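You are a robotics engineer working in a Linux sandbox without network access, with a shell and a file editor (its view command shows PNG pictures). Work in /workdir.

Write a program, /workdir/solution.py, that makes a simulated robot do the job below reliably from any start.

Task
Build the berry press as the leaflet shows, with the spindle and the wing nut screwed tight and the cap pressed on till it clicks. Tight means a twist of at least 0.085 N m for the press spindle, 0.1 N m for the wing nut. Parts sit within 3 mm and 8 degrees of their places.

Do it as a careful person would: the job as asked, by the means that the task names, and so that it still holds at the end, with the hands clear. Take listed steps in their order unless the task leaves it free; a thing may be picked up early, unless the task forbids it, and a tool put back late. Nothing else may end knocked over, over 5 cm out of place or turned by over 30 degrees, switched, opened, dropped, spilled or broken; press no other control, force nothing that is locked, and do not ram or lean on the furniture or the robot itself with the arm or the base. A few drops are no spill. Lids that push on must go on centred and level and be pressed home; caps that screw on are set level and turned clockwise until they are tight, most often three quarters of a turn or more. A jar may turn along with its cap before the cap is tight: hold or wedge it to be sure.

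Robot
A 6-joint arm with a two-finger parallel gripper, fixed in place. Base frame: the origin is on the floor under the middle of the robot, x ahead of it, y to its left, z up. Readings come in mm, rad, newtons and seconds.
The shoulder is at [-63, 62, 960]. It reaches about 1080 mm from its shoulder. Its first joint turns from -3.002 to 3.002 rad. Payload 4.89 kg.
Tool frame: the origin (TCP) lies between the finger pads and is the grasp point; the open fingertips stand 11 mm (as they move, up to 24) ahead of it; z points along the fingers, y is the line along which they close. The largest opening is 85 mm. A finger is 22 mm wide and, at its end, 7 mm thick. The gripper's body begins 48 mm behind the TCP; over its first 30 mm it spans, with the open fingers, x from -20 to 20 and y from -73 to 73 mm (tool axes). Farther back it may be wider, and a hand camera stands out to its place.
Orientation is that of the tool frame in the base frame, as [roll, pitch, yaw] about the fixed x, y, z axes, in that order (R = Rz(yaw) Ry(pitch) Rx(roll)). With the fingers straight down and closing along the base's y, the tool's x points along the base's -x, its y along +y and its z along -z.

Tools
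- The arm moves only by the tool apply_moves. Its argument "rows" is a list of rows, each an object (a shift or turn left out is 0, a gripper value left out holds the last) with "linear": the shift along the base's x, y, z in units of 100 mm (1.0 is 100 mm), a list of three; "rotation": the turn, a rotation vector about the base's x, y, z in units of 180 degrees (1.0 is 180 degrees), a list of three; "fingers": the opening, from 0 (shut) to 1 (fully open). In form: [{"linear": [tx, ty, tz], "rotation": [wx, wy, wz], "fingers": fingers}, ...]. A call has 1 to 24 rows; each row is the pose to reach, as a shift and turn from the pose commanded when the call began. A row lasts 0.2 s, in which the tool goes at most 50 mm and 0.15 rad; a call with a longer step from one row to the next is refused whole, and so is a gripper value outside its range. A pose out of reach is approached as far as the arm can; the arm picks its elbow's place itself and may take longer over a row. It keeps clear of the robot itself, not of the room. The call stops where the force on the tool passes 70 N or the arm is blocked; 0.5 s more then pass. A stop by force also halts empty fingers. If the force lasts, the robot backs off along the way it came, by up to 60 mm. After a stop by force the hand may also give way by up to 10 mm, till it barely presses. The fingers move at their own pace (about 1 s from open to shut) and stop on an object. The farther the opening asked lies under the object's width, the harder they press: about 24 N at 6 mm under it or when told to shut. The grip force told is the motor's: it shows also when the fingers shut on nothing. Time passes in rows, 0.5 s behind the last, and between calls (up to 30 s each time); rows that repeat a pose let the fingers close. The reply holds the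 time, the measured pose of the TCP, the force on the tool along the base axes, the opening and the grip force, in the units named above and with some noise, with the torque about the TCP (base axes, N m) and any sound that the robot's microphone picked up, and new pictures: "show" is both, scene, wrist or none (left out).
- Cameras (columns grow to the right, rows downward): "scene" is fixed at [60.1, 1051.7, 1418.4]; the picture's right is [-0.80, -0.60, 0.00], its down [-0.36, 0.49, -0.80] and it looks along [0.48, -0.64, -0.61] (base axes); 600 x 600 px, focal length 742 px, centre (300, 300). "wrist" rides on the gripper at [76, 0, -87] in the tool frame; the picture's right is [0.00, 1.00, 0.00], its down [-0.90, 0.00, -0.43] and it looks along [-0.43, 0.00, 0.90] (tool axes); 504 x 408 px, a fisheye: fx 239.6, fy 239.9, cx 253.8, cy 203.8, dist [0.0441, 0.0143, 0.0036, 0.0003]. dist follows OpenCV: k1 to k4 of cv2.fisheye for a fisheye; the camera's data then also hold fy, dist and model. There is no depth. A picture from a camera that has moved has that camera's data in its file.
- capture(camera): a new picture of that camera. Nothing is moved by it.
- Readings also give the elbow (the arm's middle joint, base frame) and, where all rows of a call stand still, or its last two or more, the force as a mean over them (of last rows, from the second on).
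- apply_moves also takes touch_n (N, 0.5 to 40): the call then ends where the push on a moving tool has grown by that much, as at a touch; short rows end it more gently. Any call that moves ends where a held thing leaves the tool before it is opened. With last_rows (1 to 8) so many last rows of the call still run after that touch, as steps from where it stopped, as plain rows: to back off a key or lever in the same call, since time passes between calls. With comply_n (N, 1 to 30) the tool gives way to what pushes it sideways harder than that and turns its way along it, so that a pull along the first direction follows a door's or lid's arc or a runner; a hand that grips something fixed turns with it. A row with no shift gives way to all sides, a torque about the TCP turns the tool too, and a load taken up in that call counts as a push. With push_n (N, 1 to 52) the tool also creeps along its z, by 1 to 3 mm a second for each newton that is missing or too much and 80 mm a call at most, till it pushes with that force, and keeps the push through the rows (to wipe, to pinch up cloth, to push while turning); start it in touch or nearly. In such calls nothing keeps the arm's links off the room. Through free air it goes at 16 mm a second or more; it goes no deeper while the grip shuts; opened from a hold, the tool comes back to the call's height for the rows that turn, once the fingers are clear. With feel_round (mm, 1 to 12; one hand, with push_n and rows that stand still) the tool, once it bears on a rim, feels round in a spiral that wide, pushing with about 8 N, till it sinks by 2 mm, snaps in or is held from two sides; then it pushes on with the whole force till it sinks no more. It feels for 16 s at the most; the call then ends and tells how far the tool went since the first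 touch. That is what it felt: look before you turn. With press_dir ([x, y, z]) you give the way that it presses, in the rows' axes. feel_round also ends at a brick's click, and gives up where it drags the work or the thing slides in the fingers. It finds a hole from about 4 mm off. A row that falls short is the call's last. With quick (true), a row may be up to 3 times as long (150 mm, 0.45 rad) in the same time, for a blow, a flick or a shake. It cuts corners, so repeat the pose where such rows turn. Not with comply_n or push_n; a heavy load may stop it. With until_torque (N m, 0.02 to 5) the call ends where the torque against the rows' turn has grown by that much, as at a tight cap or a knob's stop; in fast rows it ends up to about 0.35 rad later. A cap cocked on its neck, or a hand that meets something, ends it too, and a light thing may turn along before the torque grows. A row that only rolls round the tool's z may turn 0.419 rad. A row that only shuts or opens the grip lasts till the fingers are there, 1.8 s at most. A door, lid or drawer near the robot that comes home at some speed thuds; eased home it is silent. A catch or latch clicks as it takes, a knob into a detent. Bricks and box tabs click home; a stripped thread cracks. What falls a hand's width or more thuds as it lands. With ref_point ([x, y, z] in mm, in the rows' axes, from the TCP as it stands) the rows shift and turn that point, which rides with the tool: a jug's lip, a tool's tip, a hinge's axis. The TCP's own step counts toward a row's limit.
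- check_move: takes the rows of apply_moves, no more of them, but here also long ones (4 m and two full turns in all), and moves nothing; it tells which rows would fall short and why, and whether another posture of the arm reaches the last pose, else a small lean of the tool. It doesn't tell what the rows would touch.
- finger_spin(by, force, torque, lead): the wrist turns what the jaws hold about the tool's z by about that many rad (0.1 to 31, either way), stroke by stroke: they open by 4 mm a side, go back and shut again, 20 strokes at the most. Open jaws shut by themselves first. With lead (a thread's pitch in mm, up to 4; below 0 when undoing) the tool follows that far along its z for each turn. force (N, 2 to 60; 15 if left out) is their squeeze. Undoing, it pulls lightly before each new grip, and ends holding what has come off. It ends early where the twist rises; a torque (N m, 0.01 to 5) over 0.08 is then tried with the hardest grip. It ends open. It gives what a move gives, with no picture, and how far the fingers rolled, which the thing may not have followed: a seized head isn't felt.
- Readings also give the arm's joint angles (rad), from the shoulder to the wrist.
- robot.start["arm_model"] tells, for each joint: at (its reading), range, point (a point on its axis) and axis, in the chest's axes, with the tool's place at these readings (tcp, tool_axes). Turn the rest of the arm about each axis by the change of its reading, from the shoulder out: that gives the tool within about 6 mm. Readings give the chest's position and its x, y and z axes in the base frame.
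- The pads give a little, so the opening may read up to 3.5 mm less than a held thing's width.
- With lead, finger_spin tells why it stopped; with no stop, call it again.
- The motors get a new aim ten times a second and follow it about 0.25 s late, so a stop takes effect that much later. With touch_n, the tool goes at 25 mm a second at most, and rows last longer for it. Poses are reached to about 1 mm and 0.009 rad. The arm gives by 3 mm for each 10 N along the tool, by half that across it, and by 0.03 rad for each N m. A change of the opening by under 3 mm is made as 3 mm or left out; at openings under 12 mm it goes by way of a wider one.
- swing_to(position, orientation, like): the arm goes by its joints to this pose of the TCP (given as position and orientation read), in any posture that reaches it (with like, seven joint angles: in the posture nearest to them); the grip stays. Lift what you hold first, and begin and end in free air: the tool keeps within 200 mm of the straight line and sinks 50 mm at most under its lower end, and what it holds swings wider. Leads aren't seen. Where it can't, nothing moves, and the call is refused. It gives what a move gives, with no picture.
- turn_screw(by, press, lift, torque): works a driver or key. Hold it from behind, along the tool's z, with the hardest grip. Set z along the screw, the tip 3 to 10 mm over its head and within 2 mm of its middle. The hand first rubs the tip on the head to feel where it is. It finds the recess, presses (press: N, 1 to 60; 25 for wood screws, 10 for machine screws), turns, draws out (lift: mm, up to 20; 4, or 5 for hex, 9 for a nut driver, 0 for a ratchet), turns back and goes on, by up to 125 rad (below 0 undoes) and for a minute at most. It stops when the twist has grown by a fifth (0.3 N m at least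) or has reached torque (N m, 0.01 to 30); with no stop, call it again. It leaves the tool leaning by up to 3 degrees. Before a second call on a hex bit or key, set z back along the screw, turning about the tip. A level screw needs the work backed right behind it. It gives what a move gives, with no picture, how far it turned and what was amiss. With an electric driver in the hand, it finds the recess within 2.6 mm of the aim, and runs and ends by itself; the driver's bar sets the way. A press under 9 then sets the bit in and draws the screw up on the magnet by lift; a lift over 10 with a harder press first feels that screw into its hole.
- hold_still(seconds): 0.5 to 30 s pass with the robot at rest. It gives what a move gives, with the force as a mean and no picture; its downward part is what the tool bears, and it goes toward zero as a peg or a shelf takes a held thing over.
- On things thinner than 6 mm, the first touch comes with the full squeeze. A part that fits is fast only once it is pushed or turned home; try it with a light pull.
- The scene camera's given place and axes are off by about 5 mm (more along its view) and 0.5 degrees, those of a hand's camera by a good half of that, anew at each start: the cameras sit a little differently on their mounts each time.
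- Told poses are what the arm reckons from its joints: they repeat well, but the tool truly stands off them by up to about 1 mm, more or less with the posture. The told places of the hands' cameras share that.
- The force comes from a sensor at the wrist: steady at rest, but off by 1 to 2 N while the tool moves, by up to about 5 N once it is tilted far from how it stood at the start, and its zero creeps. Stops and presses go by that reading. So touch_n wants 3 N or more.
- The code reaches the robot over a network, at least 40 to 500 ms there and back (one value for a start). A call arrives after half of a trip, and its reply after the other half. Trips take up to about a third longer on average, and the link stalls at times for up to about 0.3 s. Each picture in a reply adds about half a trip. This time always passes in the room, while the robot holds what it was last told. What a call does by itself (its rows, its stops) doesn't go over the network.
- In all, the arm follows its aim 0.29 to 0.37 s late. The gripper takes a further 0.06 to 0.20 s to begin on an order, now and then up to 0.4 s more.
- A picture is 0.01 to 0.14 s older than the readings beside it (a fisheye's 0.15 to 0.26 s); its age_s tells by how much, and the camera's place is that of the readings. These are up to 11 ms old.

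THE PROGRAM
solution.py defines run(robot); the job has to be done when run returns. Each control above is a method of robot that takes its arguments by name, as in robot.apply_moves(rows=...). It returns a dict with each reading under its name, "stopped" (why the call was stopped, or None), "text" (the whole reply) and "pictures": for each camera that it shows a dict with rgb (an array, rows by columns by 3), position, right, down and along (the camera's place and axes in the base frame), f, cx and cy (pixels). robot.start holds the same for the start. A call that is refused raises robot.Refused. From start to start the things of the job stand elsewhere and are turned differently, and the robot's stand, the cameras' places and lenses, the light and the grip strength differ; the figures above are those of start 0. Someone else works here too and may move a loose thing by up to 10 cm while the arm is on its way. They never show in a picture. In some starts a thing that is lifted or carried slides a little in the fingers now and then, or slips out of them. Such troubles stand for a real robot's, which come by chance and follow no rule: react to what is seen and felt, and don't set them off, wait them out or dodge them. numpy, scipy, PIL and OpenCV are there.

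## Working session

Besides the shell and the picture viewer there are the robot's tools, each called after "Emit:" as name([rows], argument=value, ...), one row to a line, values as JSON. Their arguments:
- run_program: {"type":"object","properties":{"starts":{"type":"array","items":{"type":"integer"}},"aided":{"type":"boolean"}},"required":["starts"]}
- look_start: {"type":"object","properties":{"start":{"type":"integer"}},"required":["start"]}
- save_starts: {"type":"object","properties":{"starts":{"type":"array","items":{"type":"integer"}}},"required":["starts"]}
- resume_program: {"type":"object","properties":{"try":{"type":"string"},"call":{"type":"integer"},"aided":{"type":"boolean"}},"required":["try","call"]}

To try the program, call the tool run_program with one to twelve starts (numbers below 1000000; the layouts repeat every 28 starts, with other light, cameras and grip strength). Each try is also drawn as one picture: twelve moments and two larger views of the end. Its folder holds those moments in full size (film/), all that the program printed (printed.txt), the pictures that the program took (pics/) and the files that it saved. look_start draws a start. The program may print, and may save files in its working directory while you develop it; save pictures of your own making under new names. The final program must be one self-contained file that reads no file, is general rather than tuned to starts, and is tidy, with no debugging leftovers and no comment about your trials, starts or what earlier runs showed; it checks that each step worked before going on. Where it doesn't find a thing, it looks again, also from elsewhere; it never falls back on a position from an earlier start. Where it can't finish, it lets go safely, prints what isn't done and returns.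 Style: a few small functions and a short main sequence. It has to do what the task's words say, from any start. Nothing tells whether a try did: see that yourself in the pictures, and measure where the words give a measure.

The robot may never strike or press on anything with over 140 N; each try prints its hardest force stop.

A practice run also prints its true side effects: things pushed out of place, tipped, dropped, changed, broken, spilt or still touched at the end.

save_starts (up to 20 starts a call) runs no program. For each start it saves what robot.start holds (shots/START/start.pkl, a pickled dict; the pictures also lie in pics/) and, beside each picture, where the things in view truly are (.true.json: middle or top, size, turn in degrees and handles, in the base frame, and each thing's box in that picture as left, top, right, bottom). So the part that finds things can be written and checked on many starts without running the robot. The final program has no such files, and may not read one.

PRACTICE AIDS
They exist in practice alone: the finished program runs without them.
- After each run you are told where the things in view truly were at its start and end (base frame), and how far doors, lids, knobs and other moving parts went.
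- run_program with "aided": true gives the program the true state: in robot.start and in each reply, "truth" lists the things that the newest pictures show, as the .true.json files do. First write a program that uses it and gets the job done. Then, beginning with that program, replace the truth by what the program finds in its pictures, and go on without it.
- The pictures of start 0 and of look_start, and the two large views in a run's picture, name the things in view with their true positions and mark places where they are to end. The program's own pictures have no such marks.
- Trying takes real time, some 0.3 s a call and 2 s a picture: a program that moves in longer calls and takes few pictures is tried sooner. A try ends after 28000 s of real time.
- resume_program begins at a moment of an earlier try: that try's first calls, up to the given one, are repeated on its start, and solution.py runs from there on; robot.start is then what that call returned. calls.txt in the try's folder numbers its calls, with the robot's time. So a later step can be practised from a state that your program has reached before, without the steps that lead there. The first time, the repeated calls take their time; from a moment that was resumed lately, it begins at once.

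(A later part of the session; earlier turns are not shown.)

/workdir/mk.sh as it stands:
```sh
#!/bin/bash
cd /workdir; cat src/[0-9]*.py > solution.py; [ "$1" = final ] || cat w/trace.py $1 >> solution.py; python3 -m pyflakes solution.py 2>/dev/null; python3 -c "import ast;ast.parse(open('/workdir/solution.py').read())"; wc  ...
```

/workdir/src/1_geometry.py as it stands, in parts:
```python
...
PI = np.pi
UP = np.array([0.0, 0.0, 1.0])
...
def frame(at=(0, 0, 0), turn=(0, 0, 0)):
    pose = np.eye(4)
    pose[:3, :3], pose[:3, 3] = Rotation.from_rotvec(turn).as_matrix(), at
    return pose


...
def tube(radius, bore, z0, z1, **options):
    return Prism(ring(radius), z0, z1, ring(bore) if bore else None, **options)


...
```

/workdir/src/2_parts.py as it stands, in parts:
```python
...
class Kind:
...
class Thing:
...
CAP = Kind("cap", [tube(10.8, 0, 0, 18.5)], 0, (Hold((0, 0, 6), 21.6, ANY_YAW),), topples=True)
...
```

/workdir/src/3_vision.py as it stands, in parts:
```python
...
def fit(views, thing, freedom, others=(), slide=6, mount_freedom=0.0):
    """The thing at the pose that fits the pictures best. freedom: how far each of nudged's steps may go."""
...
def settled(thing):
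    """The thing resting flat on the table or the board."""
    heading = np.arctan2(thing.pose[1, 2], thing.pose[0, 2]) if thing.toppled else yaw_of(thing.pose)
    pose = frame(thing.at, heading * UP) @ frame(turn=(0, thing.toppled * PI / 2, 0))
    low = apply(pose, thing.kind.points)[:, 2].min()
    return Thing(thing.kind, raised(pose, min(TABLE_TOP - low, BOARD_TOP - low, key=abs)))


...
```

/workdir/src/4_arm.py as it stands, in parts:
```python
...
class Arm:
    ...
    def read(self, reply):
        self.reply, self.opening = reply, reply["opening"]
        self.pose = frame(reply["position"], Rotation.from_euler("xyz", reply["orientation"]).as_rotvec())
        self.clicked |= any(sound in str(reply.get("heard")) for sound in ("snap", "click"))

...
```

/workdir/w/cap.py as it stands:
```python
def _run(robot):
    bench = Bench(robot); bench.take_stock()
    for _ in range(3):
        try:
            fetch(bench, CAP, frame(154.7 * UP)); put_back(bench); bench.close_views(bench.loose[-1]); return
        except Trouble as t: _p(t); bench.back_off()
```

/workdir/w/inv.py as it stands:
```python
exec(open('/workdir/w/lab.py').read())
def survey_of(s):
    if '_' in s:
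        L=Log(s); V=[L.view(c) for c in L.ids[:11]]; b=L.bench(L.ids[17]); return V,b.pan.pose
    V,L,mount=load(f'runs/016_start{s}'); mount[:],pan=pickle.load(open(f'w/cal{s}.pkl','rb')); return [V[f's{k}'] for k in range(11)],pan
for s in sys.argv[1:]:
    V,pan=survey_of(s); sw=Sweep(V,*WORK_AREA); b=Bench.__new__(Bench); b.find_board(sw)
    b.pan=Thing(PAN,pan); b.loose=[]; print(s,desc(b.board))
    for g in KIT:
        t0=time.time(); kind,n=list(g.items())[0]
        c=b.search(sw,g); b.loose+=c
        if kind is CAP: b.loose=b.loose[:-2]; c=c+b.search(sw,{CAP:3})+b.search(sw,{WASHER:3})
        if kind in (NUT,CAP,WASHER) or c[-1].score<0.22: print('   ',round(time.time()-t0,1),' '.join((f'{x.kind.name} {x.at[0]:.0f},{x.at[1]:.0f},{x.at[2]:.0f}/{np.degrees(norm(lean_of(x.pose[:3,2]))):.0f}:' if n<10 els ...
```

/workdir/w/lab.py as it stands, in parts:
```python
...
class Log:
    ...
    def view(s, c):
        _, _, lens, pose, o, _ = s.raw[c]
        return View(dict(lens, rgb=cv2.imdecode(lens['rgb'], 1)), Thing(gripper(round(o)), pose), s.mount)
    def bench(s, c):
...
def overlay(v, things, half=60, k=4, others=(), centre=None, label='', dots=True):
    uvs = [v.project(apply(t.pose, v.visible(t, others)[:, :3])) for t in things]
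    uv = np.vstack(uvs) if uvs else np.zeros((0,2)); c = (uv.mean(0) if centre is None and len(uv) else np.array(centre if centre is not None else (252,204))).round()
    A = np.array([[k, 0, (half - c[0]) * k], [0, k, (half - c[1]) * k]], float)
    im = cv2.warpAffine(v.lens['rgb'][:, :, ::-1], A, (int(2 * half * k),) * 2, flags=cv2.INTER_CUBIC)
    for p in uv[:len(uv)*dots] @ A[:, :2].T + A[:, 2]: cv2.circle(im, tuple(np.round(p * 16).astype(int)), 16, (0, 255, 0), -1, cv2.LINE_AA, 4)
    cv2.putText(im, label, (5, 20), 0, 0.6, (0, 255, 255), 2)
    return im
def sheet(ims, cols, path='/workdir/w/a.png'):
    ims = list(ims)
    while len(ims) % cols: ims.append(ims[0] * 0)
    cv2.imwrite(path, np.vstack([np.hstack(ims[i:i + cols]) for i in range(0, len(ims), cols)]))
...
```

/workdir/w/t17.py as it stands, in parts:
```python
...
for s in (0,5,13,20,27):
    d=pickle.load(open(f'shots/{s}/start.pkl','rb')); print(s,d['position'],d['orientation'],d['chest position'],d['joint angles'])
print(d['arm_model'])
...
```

Emit:
run_program(starts=[20,22,26,23,10,21], aided=true)

```text
start 20: the program ran to its end; ended at 132 s after 57 calls; force stops 0; side effects: none; picture: runs/019_start20/film.png
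truly, at the start (base frame, mm): iron press pan middle [324.0, 529.0, 769.0], turned 53.0 degrees; oak stave middle [325.0, 850.0, 785.0], turned 0.0 degrees; oak stave middle [325.0, 805.0, 785.0], turned 0.0 degrees; oak stave middle [325.0, 760.0, 785.0], turned 0.0 degrees; oak stave middle [325.0, 715.0, 785.0], turned 0.0 degrees; oak stave middle [325.0, 670.0, 785.0], turned 0.0 degrees; oak stave middle [385.0, 850.0, 785.0], turned 0.0 degrees; oak stave middle [385.0, 805.0, 785.0], turned 0.0 degrees; oak stave middle [385.0, 760.0, 785.0], turned 0.0 degrees; oak stave middle [385.0, 715.0, 785.0], turned 0.0 degrees; oak stave middle [385.0, 670.0, 785.0], turned 0.0 degrees; steel hoop middle [495.0, 760.0, 757.0], turned -90.0 degrees; pressing plate middle [505.0, 260.0, 783.0], turned -90.0 degrees; pressing block middle [400.0, 355.0, 757.0], turned -90.0 degrees; pressing block middle [330.0, 355.0, 757.0], turned -90.0 degrees; thrust washer middle [400.0, 265.0, 754.0], turned -90.0 degrees
truly, at the end (base frame, mm): iron press pan middle [324.0, 529.0, 769.0], turned 53.0 degrees; oak stave middle [325.0, 850.0, 785.0], turned 0.0 degrees; oak stave middle [325.0, 805.0, 785.0], turned 0.0 degrees; oak stave middle [325.0, 760.0, 785.0], turned 0.0 degrees; oak stave middle [325.0, 715.0, 785.0], turned 0.0 degrees; oak stave middle [325.0, 670.0, 785.0], turned 0.0 degrees; oak stave middle [385.0, 850.0, 785.0], turned 0.0 degrees; oak stave middle [385.0, 805.0, 785.0], turned 0.0 degrees; oak stave middle [385.0, 760.0, 785.0], turned 0.0 degrees; oak stave middle [385.0, 715.0, 785.0], turned 0.0 degrees; oak stave middle [385.0, 670.0, 785.0], turned 0.0 degrees; steel hoop middle [495.0, 760.0, 757.0], turned -90.0 degrees; pressing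 plate middle [505.0, 260.0, 783.0], turned -90.0 degrees; pressing block middle [400.0, 355.0, 757.0], turned -90.0 degrees; pressing block middle [330.0, 355.0, 757.0], turned -90.0 degrees; thrust washer middle [400.0, 265.0, 754.0], turned -90.0 degrees
[  57.9 c33] stock board [425.5 519.9 740. ] yaw -0.0 tilt 0.0 s 0.42 | pan [316.1 535.9 749.8] yaw 52.8 tilt 0.0 s 0.57 mount [-0.3 -0.6 -2.7] [-0.4  0.4 -0.2]
[  57.9 c33]    staves 0.40 0.37 0.36 0.36 0.36 0.34 0.33 0.31 0.30 0.29
[  57.9 c33]    hoop [495.2 760.4 749.9] yaw 90.0 tilt 0.0 s 0.54
[  57.9 c33]    spindle [510.1 380.3 750.1] yaw 0.0 tilt 0.0 s 0.40
[  57.9 c33]    plate [505.2 260.6 749.8] yaw -0.0 tilt 0.0 s 0.67
[  57.9 c33]    block [329.  355.5 750.2] yaw 90.6 tilt 4.4 s 0.54
[  57.9 c33]    block [400.1 355.4 750.1] yaw 90.2 tilt 0.0 s 0.45
[  57.9 c33]    wing nut [456.1 112.3 740. ] yaw 154.0 tilt 0.0 s 0.39
[  57.9 c33]    washer [400.2 265.7 749.9] yaw 0.4 tilt 0.0 s 0.54
[  57.9 c33]    cap [368.9 130.5 740. ] yaw -0.0 tilt 0.0 s 0.41
[  94.3 c37] measure True 0.23 cap [365.8 131.5 745.5] yaw 0.0 tilt 5.2 s 0.31 d[-3.1  0.9  5.4] r[-4.4 -2.8  0. ] [0.25, 0.34]
[  94.3 c37]   grip w 21.6 yaw 90 lean 5 gap 8.9 | yaw 53 lean 0 gap 10.0 |
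[  99.6 c39]   stayed cap False d[ 2.9 -1.  -0.2] r[ 0.  0. -0.] s 0.32
[  99.6 c39] the cap has moved
[ 109.3 c45] measure True 0.23 cap [365.5 130.9 744.8] yaw 0.2 tilt 8.9 s 0.37 d[-0.3 -0.5 -0.7] r[-4.3  1.2  0.3] [0.42, 0.28]
[ 109.3 c45]   grip w 21.6 yaw 90 lean 9 gap 9.0 | yaw 53 lean 0 gap 10.0 |
[ 114.3 c47]   stayed cap False d[ 3.  -1.6 -0.3] r[-0. -0. -0.] s 0.20
[ 114.3 c47] the cap has moved
[ 123.7 c53] measure True 0.24 cap [365.5 130.6 745.3] yaw 0.1 tilt 9.6 s 0.34 d[ 0.  -0.3  0.4] r[-0.6 -0.6 -0.1] [0.41, 0.23]
[ 123.7 c53]   grip w 21.6 yaw 90 lean 10 gap 9.2 | yaw 53 lean 0 gap 10.0 |
[ 128.8 c55]   stayed cap False d[ 3.2 -1.4 -0.4] r[0. 0. 0.] s 0.18
[ 128.8 c55] the cap has moved
[ 131.6 c57] cpu 32 views 25

start 22: the program ran to its end; ended at 124 s after 56 calls; force stops 0; side effects: none; picture: runs/019_start22/film.png
truly, at the start (base frame, mm): iron press pan middle [362.0, 542.0, 769.0], turned 13.0 degrees; oak stave middle [325.0, 850.0, 785.0], turned 0.0 degrees; oak stave middle [325.0, 805.0, 785.0], turned 0.0 degrees; oak stave middle [325.0, 760.0, 785.0], turned 0.0 degrees; oak stave middle [325.0, 715.0, 785.0], turned 0.0 degrees; oak stave middle [325.0, 670.0, 785.0], turned 0.0 degrees; oak stave middle [385.0, 850.0, 785.0], turned 0.0 degrees; oak stave middle [385.0, 805.0, 785.0], turned 0.0 degrees; oak stave middle [385.0, 760.0, 785.0], turned 0.0 degrees; oak stave middle [385.0, 715.0, 785.0], turned 0.0 degrees; oak stave middle [385.0, 670.0, 785.0], turned 0.0 degrees; steel hoop middle [495.0, 760.0, 757.0], turned -90.0 degrees; pressing plate middle [505.0, 260.0, 783.0], turned -90.0 degrees; pressing block middle [400.0, 355.0, 757.0], turned -90.0 degrees; pressing block middle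 [300.0, 369.0, 757.0], turned 1.0 degrees; thrust washer middle [425.0, 95.0, 744.0], turned -87.0 degrees
truly, at the end (base frame, mm): iron press pan middle [362.0, 542.0, 769.0], turned 13.0 degrees; oak stave middle [325.0, 850.0, 785.0], turned 0.0 degrees; oak stave middle [325.0, 805.0, 785.0], turned 0.0 degrees; oak stave middle [325.0, 760.0, 785.0], turned 0.0 degrees; oak stave middle [325.0, 715.0, 785.0], turned 0.0 degrees; oak stave middle [325.0, 670.0, 785.0], turned 0.0 degrees; oak stave middle [385.0, 850.0, 785.0], turned 0.0 degrees; oak stave middle [385.0, 805.0, 785.0], turned 0.0 degrees; oak stave middle [385.0, 760.0, 785.0], turned 0.0 degrees; oak stave middle [385.0, 715.0, 785.0], turned 0.0 degrees; oak stave middle [385.0, 670.0, 785.0], turned 0.0 degrees; steel hoop middle [495.0, 760.0, 757.0], turned -90.0 degrees; pressing plate middle [505.0, 260.0, 783.0], turned -90.0 degrees; pressing block middle [400.0, 355.0, 757.0], turned -90.0 degrees; pressing block middle [300.0, 369.0, 757.0], turned 1.0 degrees; thrust washer middle [425.0, 95.0, 744.0], turned -87.0 degrees
[  58.5 c33] stock board [425.3 519.6 740. ] yaw -0.1 tilt 0.0 s 0.38 | pan [359.7 552.5 750. ] yaw 13.0 tilt 0.0 s 0.56 mount [-1.  -0.   6.2] [-0.3  0.4 -0.5]
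[  58.5 c33]    staves 0.38 0.35 0.34 0.34 0.30 0.30 0.29 0.29 0.26 0.25
[  58.5 c33]    hoop [495. 761. 750.] yaw 90.0 tilt 0.0 s 0.53
[  58.5 c33]    spindle [509.9 380.1 750.1] yaw 0.0 tilt 0.0 s 0.38
[  58.5 c33]    plate [504.6 260.1 749.8] yaw -0.0 tilt 0.0 s 0.69
[  58.5 c33]    block [401.3 355.1 750.1] yaw 90.4 tilt 3.4 s 0.57
[  58.5 c33]    block [300.3 368.8 749.8] yaw 0.9 tilt 0.0 s 0.53
[  58.5 c33]    wing nut [306.1 138.4 745.2] yaw 109.9 tilt 10.8 s 0.48
[  58.5 c33]    washer [424.4  95.1 740. ] yaw 1.1 tilt 0.0 s 0.60
[  58.5 c33]    cap [363.1  95.2 748.5] yaw 137.3 tilt 84.3 s 0.47
[  92.1 c37] measure True 0.22 cap [376.8  82.7 750.9] yaw 134.9 tilt 104.7 s 0.40 d[ 0.5 -0.3 18.7] r[  -0.5 -170.9    1.9] [0.38, 0.35]
[  92.1 c37]   grip w 21.6 yaw -45 lean 40 gap 2.4 | yaw -30 lean 50 gap 4.1 |
[  95.8 c38] the arm stopped on its way (None)
[ 103.8 c44] measure True 0.25 cap [364.2  95.3 746. ] yaw 134.4 tilt 74.7 s 0.33 d[ 0.2 -0.1 18.6] r[   0.5 -179.4   -2.3] [0.36, 0.34]
[ 103.8 c44]   grip w 21.6 yaw -46 lean 40 gap 2.3 | yaw -30 lean 50 gap 4.1 |
[ 108.3 c46]   stayed cap False d[ 0.9 -0.2 -3.3] r[-1.1  0.  -0.3] s 0.32
[ 108.3 c46] the cap has moved
[ 117.2 c52] measure True 0.22 cap [364.1  95.4 746.1] yaw 133.0 tilt 74.4 s 0.37 d[ 0.1 -0.  -0.1] r[ 0.7  0.3 -1.9] [0.35, 0.35]
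[ 117.2 c52]   grip w 21.6 yaw -45 lean 40 gap 2.4 | yaw -30 lean 50 gap 4.2 |
[ 121.5 c54]   stayed cap False d[ 0.9  0.2 -3.4] r[-0.7 -0.  -0.2] s 0.33
[ 121.5 c54] the cap has moved
[ 124.2 c56] cpu 31 views 24

start 26: the program ran to its end; ended at 227 s after 94 calls; force stops 0; side effects: none; picture: runs/019_start26/film.png
truly, at the start (base frame, mm): iron press pan middle [325.0, 554.0, 769.0], turned 81.0 degrees; oak stave middle [325.0, 850.0, 785.0], turned 0.0 degrees; oak stave middle [325.0, 805.0, 785.0], turned 0.0 degrees; oak stave middle [325.0, 760.0, 785.0], turned 0.0 degrees; oak stave middle [325.0, 715.0, 785.0], turned 0.0 degrees; oak stave middle [325.0, 670.0, 785.0], turned 0.0 degrees; oak stave middle [385.0, 850.0, 785.0], turned 0.0 degrees; oak stave middle [385.0, 805.0, 785.0], turned 0.0 degrees; oak stave middle [385.0, 760.0, 785.0], turned 0.0 degrees; oak stave middle [385.0, 715.0, 785.0], turned 0.0 degrees; oak stave middle [385.0, 670.0, 785.0], turned 0.0 degrees; steel hoop middle [495.0, 760.0, 757.0], turned -90.0 degrees; pressing plate middle [505.0, 260.0, 783.0], turned -90.0 degrees; pressing block middle [400.0, 355.0, 757.0], turned -90.0 degrees; pressing block middle [299.0, 343.0, 757.0], turned 125.0 degrees; thrust washer middle [400.0, 265.0, 754.0], turned -90.0 degrees
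truly, at the end (base frame, mm): iron press pan middle [325.0, 554.0, 769.0], turned 81.0 degrees; oak stave middle [325.0, 850.0, 785.0], turned 0.0 degrees; oak stave middle [325.0, 805.0, 785.0], turned 0.0 degrees; oak stave middle [325.0, 760.0, 785.0], turned 0.0 degrees; oak stave middle [325.0, 715.0, 785.0], turned 0.0 degrees; oak stave middle [325.0, 670.0, 785.0], turned 0.0 degrees; oak stave middle [385.0, 850.0, 785.0], turned 0.0 degrees; oak stave middle [385.0, 805.0, 785.0], turned 0.0 degrees; oak stave middle [385.0, 760.0, 785.0], turned 0.0 degrees; oak stave middle [385.0, 715.0, 785.0], turned 0.0 degrees; oak stave middle [385.0, 670.0, 785.0], turned 0.0 degrees; steel hoop middle [495.0, 760.0, 757.0], turned -90.0 degrees; pressing plate middle [505.0, 260.0, 783.0], turned -90.0 degrees; pressing block middle [400.0, 355.0, 757.0], turned -90.0 degrees; pressing block middle [299.0, 343.0, 757.0], turned 125.0 degrees; thrust washer middle [400.0, 265.0, 754.0], turned -90.0 degrees
[  67.2 c33] stock board [424.6 519.2 740. ] yaw 0.1 tilt 0.0 s 0.40 | pan [314.3 556.1 749.7] yaw 80.7 tilt 0.0 s 0.55 mount [ 1.9  0.4 -5.3] [-0.2  0.2  0.4]
[  67.2 c33]    staves 0.39 0.36 0.36 0.34 0.33 0.31 0.30 0.30 0.27 0.27
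[  67.2 c33]    hoop [493.6 759.9 749.8] yaw 90.1 tilt 0.0 s 0.53
[  67.2 c33]    spindle [509.7 380.3 750. ] yaw 0.0 tilt 0.0 s 0.35
[  67.2 c33]    plate [504.8 260.5 749.7] yaw 0.0 tilt 0.0 s 0.69
[  67.2 c33]    block [298.9 344.1 748.9] yaw 124.8 tilt 3.2 s 0.60
[  67.2 c33]    block [400.6 355.6 750.1] yaw 90.5 tilt 3.1 s 0.54
[  67.2 c33]    wing nut [353.5 134.1 743.4] yaw 144.9 tilt 10.1 s 0.49
[  67.2 c33]    washer [399.9 265.3 750. ] yaw 178.9 tilt 0.0 s 0.59
[  67.2 c33]    cap [433.6 106.6 758.9] yaw -0.0 tilt 0.0 s 0.50
[ 103.0 c37] measure True 0.58 cap [433.9 107.2 760.1] yaw -26.5 tilt 178.3 s 0.66 d[-0.3  0.6 -1.2] r[ 0.4 -1.7 -0. ] [0.66, 0.59]
[ 103.0 c37]   grip w 21.6 yaw -30 lean 40 gap 4.7 | yaw -30 lean 50 gap 3.4 |
[ 111.0 c39]   stayed cap False d[ 3.7  0.8 -0.1] r[ 0. -0.  0.] s -0.04
[ 111.0 c39] the cap has moved
[ 121.8 c45] measure False 0.03 cap [433.9 107.2 760.1] yaw -26.5 tilt 178.3 s 0.66 d[-0.  0.  0.] r[ 0. -0.  0.] []
[ 138.3 c55] measure True 0.58 cap [461.4  44.2 760.4] yaw -87.9 tilt 178.1 s 0.65 d[ 0.   0.4 -1.8] r[ 1.3 -1.4 -0. ] [0.64, 0.6]
[ 138.3 c55]   grip w 21.6 yaw -60 lean 40 gap 5.0 | yaw -60 lean 50 gap 3.5 |
[ 146.1 c57]   stayed cap True d[ 1.4  1.8 -0.1] r[ 0. -0.  0.] s 0.47
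[ 149.4 c58]   feel 0.2  [-0.1 -0.2] F [1.6, 1.4, 0.3] o 35.7
[ 159.9 c62]   feel 1.7 touch [0.8 0.2] F [-0.8, 0.6, 1.6] o 20.4
[ 170.8 c68] measure True 0.56 cap [430.6 187.5 760.7] yaw 119.3 tilt 90.0 s 0.56 d[0.6 0.7 0.5] r[  2.5   0.2 179.8] [0.54, 0.52]
[ 170.8 c68]   grip w 21.6 yaw -61 lean 40 gap 4.6 | yaw -60 lean 50 gap 1.6 |
[ 176.9 c70]   stayed cap True d[-0.   1.  -1.6] r[ 0.1  0.  -0. ] s 0.44
[ 180.3 c71]   feel -0.1  [ 0.2 -0.3] F [0.6, 1.5, 1.1] o 35.1
[ 191.1 c75]   feel 2.4 touch [0.1 0.5] F [-1.0, 0.1, 1.2] o 21.6
[ 202.2 c81] measure True 0.55 cap [425.3 194.9 749.9] yaw 119.9 tilt 0.0 s 0.55 d[ 0.3 -0.2  0.3] r[ 0.1 -0.4 -0. ] [0.54, 0.51]
[ 202.2 c81]   grip w 21.6 yaw -0 lean 0 gap 7.1 | yaw 51 lean 0 gap 10.0 |
[ 205.8 c83]   stayed cap True d[ 0.  -0.1  0. ] r[-0. -0.  0.] s 0.46
[ 209.0 c84]   feel 0.5  [ 0.2 -0.2] F [0.6, 0.5, 0.9] o 35.7
[ 217.0 c88]   feel 2.9 touch [0.3 0.6] F [0.3, 0.1, 1.2] o 21.9
[ 226.0 c94] cpu 40 views 35

start 23: the program ran to its end; ended at 124 s after 49 calls; force stops 0; side effects: none; picture: runs/019_start23/film.png
truly, at the start (base frame, mm): iron press pan middle [381.0, 435.0, 769.0], turned -141.0 degrees; oak stave middle [375.0, 750.0, 785.0], turned 0.0 degrees; oak stave middle [375.0, 705.0, 785.0], turned 0.0 degrees; oak stave middle [375.0, 660.0, 785.0], turned 0.0 degrees; oak stave middle [375.0, 615.0, 785.0], turned 0.0 degrees; oak stave middle [375.0, 570.0, 785.0], turned 0.0 degrees; oak stave middle [435.0, 750.0, 785.0], turned 0.0 degrees; oak stave middle [435.0, 705.0, 785.0], turned 0.0 degrees; oak stave middle [435.0, 660.0, 785.0], turned 0.0 degrees; oak stave middle [435.0, 615.0, 785.0], turned 0.0 degrees; oak stave middle [435.0, 570.0, 785.0], turned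 0.0 degrees; steel hoop middle [545.0, 660.0, 757.0], turned -90.0 degrees; pressing plate middle [509.0, 10.0, 778.0], turned 60.0 degrees; pressing block middle [450.0, 255.0, 757.0], turned -90.0 degrees; pressing block middle [380.0, 255.0, 757.0], turned -90.0 degrees; thrust washer middle [422.0, -19.0, 744.0], turned 177.0 degrees
truly, at the end (base frame, mm): iron press pan middle [381.0, 435.0, 769.0], turned -141.0 degrees; oak stave middle [375.0, 750.0, 785.0], turned 0.0 degrees; oak stave middle [375.0, 705.0, 785.0], turned 0.0 degrees; oak stave middle [375.0, 660.0, 785.0], turned 0.0 degrees; oak stave middle [375.0, 615.0, 785.0], turned 0.0 degrees; oak stave middle [375.0, 570.0, 785.0], turned 0.0 degrees; oak stave middle [435.0, 750.0, 785.0], turned 0.0 degrees; oak stave middle [435.0, 705.0, 785.0], turned 0.0 degrees; oak stave middle [435.0, 660.0, 785.0], turned 0.0 degrees; oak stave middle [435.0, 615.0, 785.0], turned 0.0 degrees; oak stave middle [435.0, 570.0, 785.0], turned 0.0 degrees; steel hoop middle [545.0, 660.0, 757.0], turned -90.0 degrees; pressing plate middle [509.0, 10.0, 778.0], turned 60.0 degrees; pressing block middle [450.0, 255.0, 757.0], turned -90.0 degrees; pressing block middle [380.0, 255.0, 757.0], turned -90.0 degrees; thrust washer middle [422.0, -19.0, 744.0], turned 177.0 degrees
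[  63.3 c32] stock board [476.3 420.  740. ] yaw -0.0 tilt 0.0 s 0.42 | pan [388.  426.7 749.7] yaw -141.6 tilt 0.0 s 0.53 mount [-1.7 -1.  -2.7] [ 0.4 -0.3  0.1]
[  63.3 c32]    staves 0.34 0.32 0.31 0.30 0.29 0.27 0.27 0.26 0.26 0.24
[  63.3 c32]    hoop [545.9 659.9 749.9] yaw 89.9 tilt 0.0 s 0.52
[  63.3 c32]    spindle [561.1 279.3 750.2] yaw 0.0 tilt 0.0 s 0.44
[  63.3 c32]    plate [509.8  13.3 744. ] yaw 0.0 tilt 7.7 s 0.62
[  63.3 c32]    block [381.  254.9 749.7] yaw 90.3 tilt 0.0 s 0.52
[  63.3 c32]    block [451.  254.8 749.6] yaw 89.9 tilt 0.0 s 0.47
[  63.3 c32]    wing nut [334.6  58.1 747.9] yaw 121.0 tilt 1.7 s 0.50
[  63.3 c32]    cap [371.8 141.1 749.9] yaw 0.0 tilt 0.0 s 0.62
[  63.3 c32]    washer [422.3 -19.  739.8] yaw 178.0 tilt 0.0 s 0.54
[  99.2 c36] measure True 0.56 cap [372.  140.3 749.9] yaw 0.0 tilt 0.0 s 0.56 d[ 0.2 -0.8  0.1] r[0. 0. 0.] [0.52, 0.54]
[  99.2 c36]   grip w 21.6 yaw 0 lean 0 gap 7.2 | yaw 38 lean 0 gap 10.0 |
[ 102.8 c38]   stayed cap True d[0.2 0.2 0. ] r[0. 0. 0.] s 0.49
[ 106.0 c39]   feel -0.3  [0.4 0.1] F [-0.6, 0.3, 0.5] o 35.6
[ 114.3 c43]   feel 3.2 touch [-0.2 -0.4] F [0.0, 0.3, 0.3] o 21.6
[ 123.0 c49] cpu 31 views 21

start 10: the program ran to its end; ended at 152 s after 70 calls; force stops 0; side effects: none; picture: runs/019_start10/film.png
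truly, at the start (base frame, mm): iron press pan middle [555.0, 420.0, 769.0], turned -90.0 degrees; oak stave middle [425.0, 750.0, 785.0], turned 0.0 degrees; oak stave middle [425.0, 705.0, 785.0], turned 0.0 degrees; oak stave middle [425.0, 660.0, 785.0], turned 0.0 degrees; oak stave middle [425.0, 615.0, 785.0], turned 0.0 degrees; oak stave middle [425.0, 570.0, 785.0], turned 0.0 degrees; oak stave middle [485.0, 750.0, 785.0], turned 0.0 degrees; oak stave middle [485.0, 705.0, 785.0], turned 0.0 degrees; oak stave middle [485.0, 660.0, 785.0], turned 0.0 degrees; oak stave middle [485.0, 615.0, 785.0], turned 0.0 degrees; oak stave middle [485.0, 570.0, 785.0], turned 0.0 degrees; steel hoop middle [595.0, 660.0, 757.0], turned -90.0 degrees; pressing plate middle [605.0, 160.0, 783.0], turned -90.0 degrees; pressing block middle [390.0, 331.0, 757.0], turned -117.0 degrees; pressing block middle [430.0, 255.0, 757.0], turned -90.0 degrees; thrust washer middle [624.0, 58.0, 754.0], turned 83.0 degrees
truly, at the end (base frame, mm): iron press pan middle [555.0, 420.0, 769.0], turned -90.0 degrees; oak stave middle [425.0, 750.0, 785.0], turned 0.0 degrees; oak stave middle [425.0, 705.0, 785.0], turned 0.0 degrees; oak stave middle [425.0, 660.0, 785.0], turned 0.0 degrees; oak stave middle [425.0, 615.0, 785.0], turned 0.0 degrees; oak stave middle [425.0, 570.0, 785.0], turned 0.0 degrees; oak stave middle [485.0, 750.0, 785.0], turned 0.0 degrees; oak stave middle [485.0, 705.0, 785.0], turned 0.0 degrees; oak stave middle [485.0, 660.0, 785.0], turned 0.0 degrees; oak stave middle [485.0, 615.0, 785.0], turned 0.0 degrees; oak stave middle [485.0, 570.0, 785.0], turned 0.0 degrees; steel hoop middle [595.0, 660.0, 757.0], turned -90.0 degrees; pressing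 plate middle [605.0, 160.0, 783.0], turned -90.0 degrees; pressing block middle [390.0, 331.0, 757.0], turned -117.0 degrees; pressing block middle [430.0, 255.0, 757.0], turned -90.0 degrees; thrust washer middle [624.0, 58.0, 754.0], turned 83.0 degrees
[  52.4 c32] stock board [524.8 419.3 740. ] yaw 0.1 tilt 0.0 s 0.37 | pan [564.9 419.3 750. ] yaw -89.7 tilt 0.0 s 0.57 mount [-1.4  0.1 -5.8] [-0.2  0.1 -0.1]
[  52.4 c32]    staves 0.33 0.32 0.31 0.31 0.29 0.27 0.27 0.27 0.26 0.26
[  52.4 c32]    hoop [594.8 659.7 750. ] yaw 90.2 tilt 0.0 s 0.51
[  52.4 c32]    spindle [610.  279.6 750.1] yaw 0.0 tilt 0.0 s 0.44
[  52.4 c32]    plate [605.5 159.5 749.8] yaw 0.0 tilt 0.0 s 0.63
[  52.4 c32]    block [390.2 329.4 750. ] yaw 62.6 tilt 0.0 s 0.49
[  52.4 c32]    block [430.3 253.7 749.9] yaw 90.2 tilt 0.0 s 0.47
[  52.4 c32]    wing nut [388.2 153.  750.1] yaw 78.8 tilt 0.0 s 0.41
[  52.4 c32]    cap [410.2   2.4 758.6] yaw -0.0 tilt 0.0 s 0.62
[  52.4 c32]    washer [624.6  57.6 750. ] yaw 0.0 tilt 0.0 s 0.47
[  88.7 c37] measure True 0.58 cap [409.6   3.2 760. ] yaw -3.2 tilt 179.0 s 0.65 d[ 0.6  0.8 -1.4] r[ 0. -1. -0.] [0.66, 0.57]
[  88.7 c37]   grip w 21.6 yaw -60 lean 40 gap 4.6 | yaw -60 lean 50 gap 3.2 |
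[  95.5 c39]   stayed cap True d[ 0.1  0.3 -0. ] r[-0. -0.  0.] s 0.63
[  98.2 c40]   feel -0.2  [0.1 0.7] F [1.2, -0.9, 1.2] o 35.6
[ 107.9 c44]   feel 1.7 touch [-0.2  0.5] F [-3.3, 0.6, 1.6] o 21.6
[ 117.6 c50] measure True 0.54 cap [479.9  85.9 760.7] yaw 120.3 tilt 90.0 s 0.54 d[ 0.6 -0.  -0.8] r[  -1.1    1.6 -179.9] [0.5, 0.5]
[ 117.6 c50]   grip w 21.6 yaw -60 lean 40 gap 4.6 | yaw -60 lean 50 gap 1.6 |
[ 122.3 c52]   stayed cap False d[ 0.   0.  -2.7] r[-0.5  0.   0. ] s 0.62
[ 122.3 c52] the cap has moved
[ 131.2 c58] measure True 0.55 cap [479.8  85.8 760.7] yaw 119.3 tilt 90.0 s 0.55 d[ 0.   0.2 -0.1] r[ 1.  0. -0.] [0.53, 0.51]
[ 131.2 c58]   grip w 21.6 yaw -61 lean 40 gap 4.6 | yaw -60 lean 50 gap 1.6 |
[ 135.9 c60]   stayed cap False d[ 0.  -0.4 -2.4] r[-1.  0.  0.] s 0.60
[ 135.9 c60] the cap has moved
[ 144.3 c66] measure True 0.57 cap [479.9  85.9 760.6] yaw 120.3 tilt 90.0 s 0.57 d[ 0.1 -0.2  0.1] r[-1. -0.  0.] [0.53, 0.54]
[ 144.3 c66]   grip w 21.6 yaw -60 lean 40 gap 4.5 | yaw -60 lean 50 gap 1.6 |
[ 148.9 c68]   stayed cap False d[ 0.  -0.2 -3.1] r[-0.5  0.   0. ] s 0.62
[ 148.9 c68] the cap has moved
[ 151.5 c70] cpu 35 views 28

start 21: the program ran to its end; ended at 123 s after 50 calls; force stops 0; side effects: none; picture: runs/019_start21/film.png
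truly, at the start (base frame, mm): iron press pan middle [519.0, 565.0, 769.0], turned -84.0 degrees; oak stave middle [375.0, 850.0, 785.0], turned 0.0 degrees; oak stave middle [375.0, 805.0, 785.0], turned 0.0 degrees; oak stave middle [375.0, 760.0, 785.0], turned 0.0 degrees; oak stave middle [375.0, 715.0, 785.0], turned 0.0 degrees; oak stave middle [375.0, 670.0, 785.0], turned 0.0 degrees; oak stave middle [435.0, 850.0, 785.0], turned 0.0 degrees; oak stave middle [435.0, 805.0, 785.0], turned 0.0 degrees; oak stave middle [435.0, 760.0, 785.0], turned 0.0 degrees; oak stave middle [435.0, 715.0, 785.0], turned 0.0 degrees; oak stave middle [435.0, 670.0, 785.0], turned 0.0 degrees; steel hoop middle [545.0, 760.0, 757.0], turned -90.0 degrees; pressing plate middle [555.0, 260.0, 783.0], turned -90.0 degrees; pressing block middle [450.0, 355.0, 757.0], turned -90.0 degrees; pressing block middle [351.0, 338.0, 757.0], turned -155.0 degrees; thrust washer middle [558.0, 143.0, 750.0], turned -48.0 degrees
truly, at the end (base frame, mm): iron press pan middle [519.0, 565.0, 769.0], turned -84.0 degrees; oak stave middle [375.0, 850.0, 785.0], turned 0.0 degrees; oak stave middle [375.0, 805.0, 785.0], turned 0.0 degrees; oak stave middle [375.0, 760.0, 785.0], turned 0.0 degrees; oak stave middle [375.0, 715.0, 785.0], turned 0.0 degrees; oak stave middle [375.0, 670.0, 785.0], turned 0.0 degrees; oak stave middle [435.0, 850.0, 785.0], turned 0.0 degrees; oak stave middle [435.0, 805.0, 785.0], turned 0.0 degrees; oak stave middle [435.0, 760.0, 785.0], turned 0.0 degrees; oak stave middle [435.0, 715.0, 785.0], turned 0.0 degrees; oak stave middle [435.0, 670.0, 785.0], turned 0.0 degrees; steel hoop middle [545.0, 760.0, 757.0], turned -90.0 degrees;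 pressing plate middle [555.0, 260.0, 783.0], turned -90.0 degrees; pressing block middle [450.0, 355.0, 757.0], turned -90.0 degrees; pressing block middle [351.0, 338.0, 757.0], turned -155.0 degrees; thrust washer middle [558.0, 143.0, 750.0], turned -48.0 degrees
[  59.6 c32] stock board [474.9 519.8 740. ] yaw 0.1 tilt 0.0 s 0.35 | pan [528.4 566.1 749.9] yaw -83.8 tilt 0.0 s 0.60 mount [2.7 1.4 3.2] [-0.3  0.3  0.4]
[  59.6 c32]    staves 0.39 0.39 0.36 0.35 0.34 0.33 0.31 0.31 0.30 0.30
[  59.6 c32]    hoop [544.4 760.4 749.8] yaw 90.0 tilt 0.0 s 0.49
[  59.6 c32]    spindle [559.4 380.5 749.8] yaw 0.0 tilt 0.0 s 0.41
[  59.6 c32]    plate [554.8 260.3 749.6] yaw -0.0 tilt 0.0 s 0.66
[  59.6 c32]    block [351.1 338.3 749.9] yaw 24.7 tilt 0.0 s 0.63
[  59.6 c32]    block [449.8 355.3 749.8] yaw 90.0 tilt 0.0 s 0.52
[  59.6 c32]    wing nut [333.3 236.5 750.1] yaw -4.4 tilt 0.0 s 0.48
[  59.6 c32]    cap [421.8 131.2 740. ] yaw -0.0 tilt 0.0 s 0.68
[  59.6 c32]    washer [557.5 144.9 746.4] yaw -0.3 tilt 26.4 s 0.42
[  96.0 c37] measure True 0.49 cap [421.5 130.7 738.9] yaw -0.0 tilt 0.9 s 0.55 d[-0.3 -0.5 -1.1] r[ 0.3  0.8 -0. ] [0.52, 0.51]
[  96.0 c37]   grip w 21.6 yaw -90 lean 1 gap 5.7 | yaw 36 lean 0 gap 10.0 |
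[ 101.5 c39]   stayed cap True d[-0.3  0.  -0. ] r[-0.  0.  0.] s 0.50
[ 104.3 c40]   feel -0.3  [-0.2  0.2] F [-0.4, 0.4, 0.9] o 36.0
[ 112.2 c44]   feel 3.0 touch [ 0.1 -0.1] F [-0.1, 0.3, 1.5] o 21.6
[ 122.5 c50] cpu 30 views 21
```

```bash
cd /workdir; python3 - <<'E'
exec(open('w/lab.py').read())
L=Log('019_start22'); print(L.calls[38][4]['text'][:900], L.calls[38][4]['joint angles'] if 'joint angles' in L.calls[38][4] else L.calls[38][4].keys())
ims=[]
for r,ids in (('019_start20',(35,37,39)),('019_start22',(35,37,42,44,46)),('019_start10',(35,37,39,48,50,52,60)),('019_start26',(79,81,83))):
    L=Log(r)
    for c in ids:
        if c not in L.ids: print(r,c,L.ids); continue
        v=L.view(c); k=L.ids.index(c); b=L.bench(L.ids[min(k+2,len(L.ids)-1)] if c not in (39,46,52,60,83) else c)
        cap=([t for t in b.loose if t.kind is CAP] or [t for t in L.bench(c).loose if t.kind is CAP])[0]
        v.lens['rgb']=(255*(v.lens['rgb']/255.)**0.6).astype(np.uint8)
        ims.append(overlay(v,[cap],32,4,label=r[-2:]+' '+str(c)))
sheet(ims,6)
E
```

```text
time: 95.8
position: [362.3, 82.9, 802.4]
orientation: [-3.032, 0.398, 2.641]
wrist_force: [-0.4, -2.0, 0.5]
torque: [0.28, -0.03, 0.13]
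opening: 35.5
grip_force: 0.1
joint angles: [0.07, 0.155, 0.0, 2.777, 3.213, 1.874, 0.55]
elbow: [125.0, 12.0, 1380.1]
out of reach, approached as far as the arm can: row 8 (row 8: the arm would meet the robot's body; short by 7.0 mm and 0.07 rad)
joints allow a turn about the tool's z of: [2.443, -3.491]
chest position: [-0.1, 0.2, 960.0]
chest axes: [[1.0, 0.0, 0.0], [0.0, 1.0, 0.0], [0.0, 0.0, 1.0]] [0.07, 0.155, 0.0, 2.777, 3.213, 1.874, 0.55]
```

View /workdir/w/a.png

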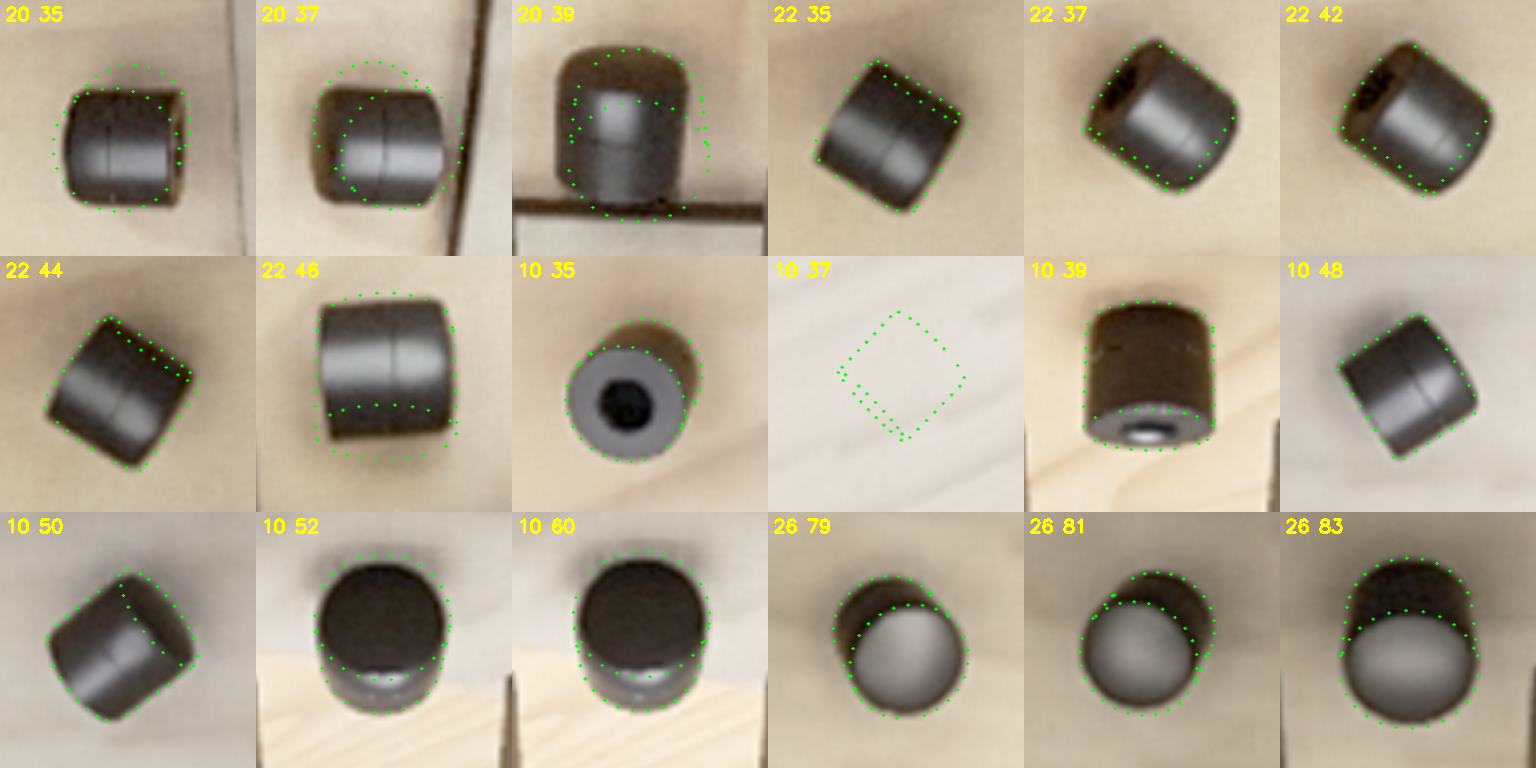

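```bash
cd /workdir && cat > w/t25.py <<'E'
exec(open('w/lab.py').read())
sets=[]
for r,ids,mid,head,top in (('019_start10',(35,37,39),(409.6,3.2,750),0,2),('019_start10',(48,50,52),(475.3,93.8,760.7),120,1),('019_start26',(79,81,83),(425.3,194.9,760),0,0),('019_start23',(34,36,38),(372,140.3,760),0,0),('019_start22',(35,37,46),(370.5,89,750.8),45,1),('019_start20',(35,37,39),(366,131,750.8),-90,1)):
    L=Log(r); sets.append(([L.view(c) for c in ids],mid,head,top))
for R,H,ch,seam in product((10.5,10.8),(18.5,19.3,20),(0,1),(0,11.5)):
    sol=([tube(R,0,0,seam),tube(R,0,seam,H-ch,top_only=True)] if seam else [tube(R,0,0,H-ch)])+([tube(R-ch,0,H-ch,H,top_only=True)] if ch else [])
    K=Kind('cap',sol,topples=True); out=[]
    for V,mid,head,top in sets:
        t=Thing(K,frame(mid,np.radians(head)*UP)@frame(turn=(0,top*PI/2,0))@frame(-H/2*UP))
        f=fit(V,settled(t),(5,5,.3,0,0,8*(top==1)),(),4); out.append(f.score)
    print(R,H,ch,seam,np.array(out),np.mean(out).round(3))
E
python3 w/t25.py
```

```text
10.5 18.5 0 0 [0.6  0.56 0.66 0.7  0.53 0.48] 0.588
10.5 18.5 0 11.5 [0.52 0.37 0.53 0.56 0.26 0.33] 0.429
10.5 18.5 1 0 [0.6  0.49 0.62 0.65 0.48 0.42] 0.545
10.5 18.5 1 11.5 [0.55 0.37 0.58 0.6  0.28 0.31] 0.446
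10.5 19.3 0 0 [0.57 0.54 0.65 0.67 0.54 0.42] 0.567
10.5 19.3 0 11.5 [0.51 0.35 0.52 0.54 0.28 0.26] 0.409
10.5 19.3 1 0 [0.65 0.53 0.64 0.67 0.57 0.43] 0.58
10.5 19.3 1 11.5 [0.57 0.4  0.6  0.62 0.35 0.32] 0.478
10.5 20 0 0 [0.54 0.46 0.62 0.62 0.45 0.33] 0.504
10.5 20 0 11.5 [0.46 0.28 0.49 0.5  0.21 0.19] 0.355
10.5 20 1 0 [0.61 0.49 0.65 0.66 0.52 0.37] 0.55
10.5 20 1 11.5 [0.54 0.37 0.6  0.6  0.31 0.27] 0.449
10.8 18.5 0 0 [0.62 0.52 0.55 0.56 0.49 0.48] 0.536
10.8 18.5 0 11.5 [0.52 0.34 0.44 0.45 0.22 0.3 ] 0.379
10.8 18.5 1 0 [0.66 0.52 0.67 0.68 0.47 0.42] 0.569
10.8 18.5 1 11.5 [0.58 0.39 0.6  0.61 0.26 0.32] 0.461
10.8 19.3 0 0 [0.58 0.5  0.51 0.55 0.5  0.38] 0.504
10.8 19.3 0 11.5 [0.5  0.31 0.41 0.45 0.25 0.24] 0.358
10.8 19.3 1 0 [0.68 0.52 0.66 0.67 0.51 0.4 ] 0.576
10.8 19.3 1 11.5 [0.58 0.39 0.59 0.58 0.3  0.3 ] 0.457
10.8 20 0 0 [0.55 0.42 0.52 0.55 0.41 0.29] 0.457
10.8 20 0 11.5 [0.47 0.26 0.42 0.45 0.18 0.17] 0.324
10.8 20 1 0 [0.61 0.46 0.64 0.62 0.46 0.33] 0.521
10.8 20 1 11.5 [0.52 0.34 0.55 0.54 0.26 0.24] 0.409
```

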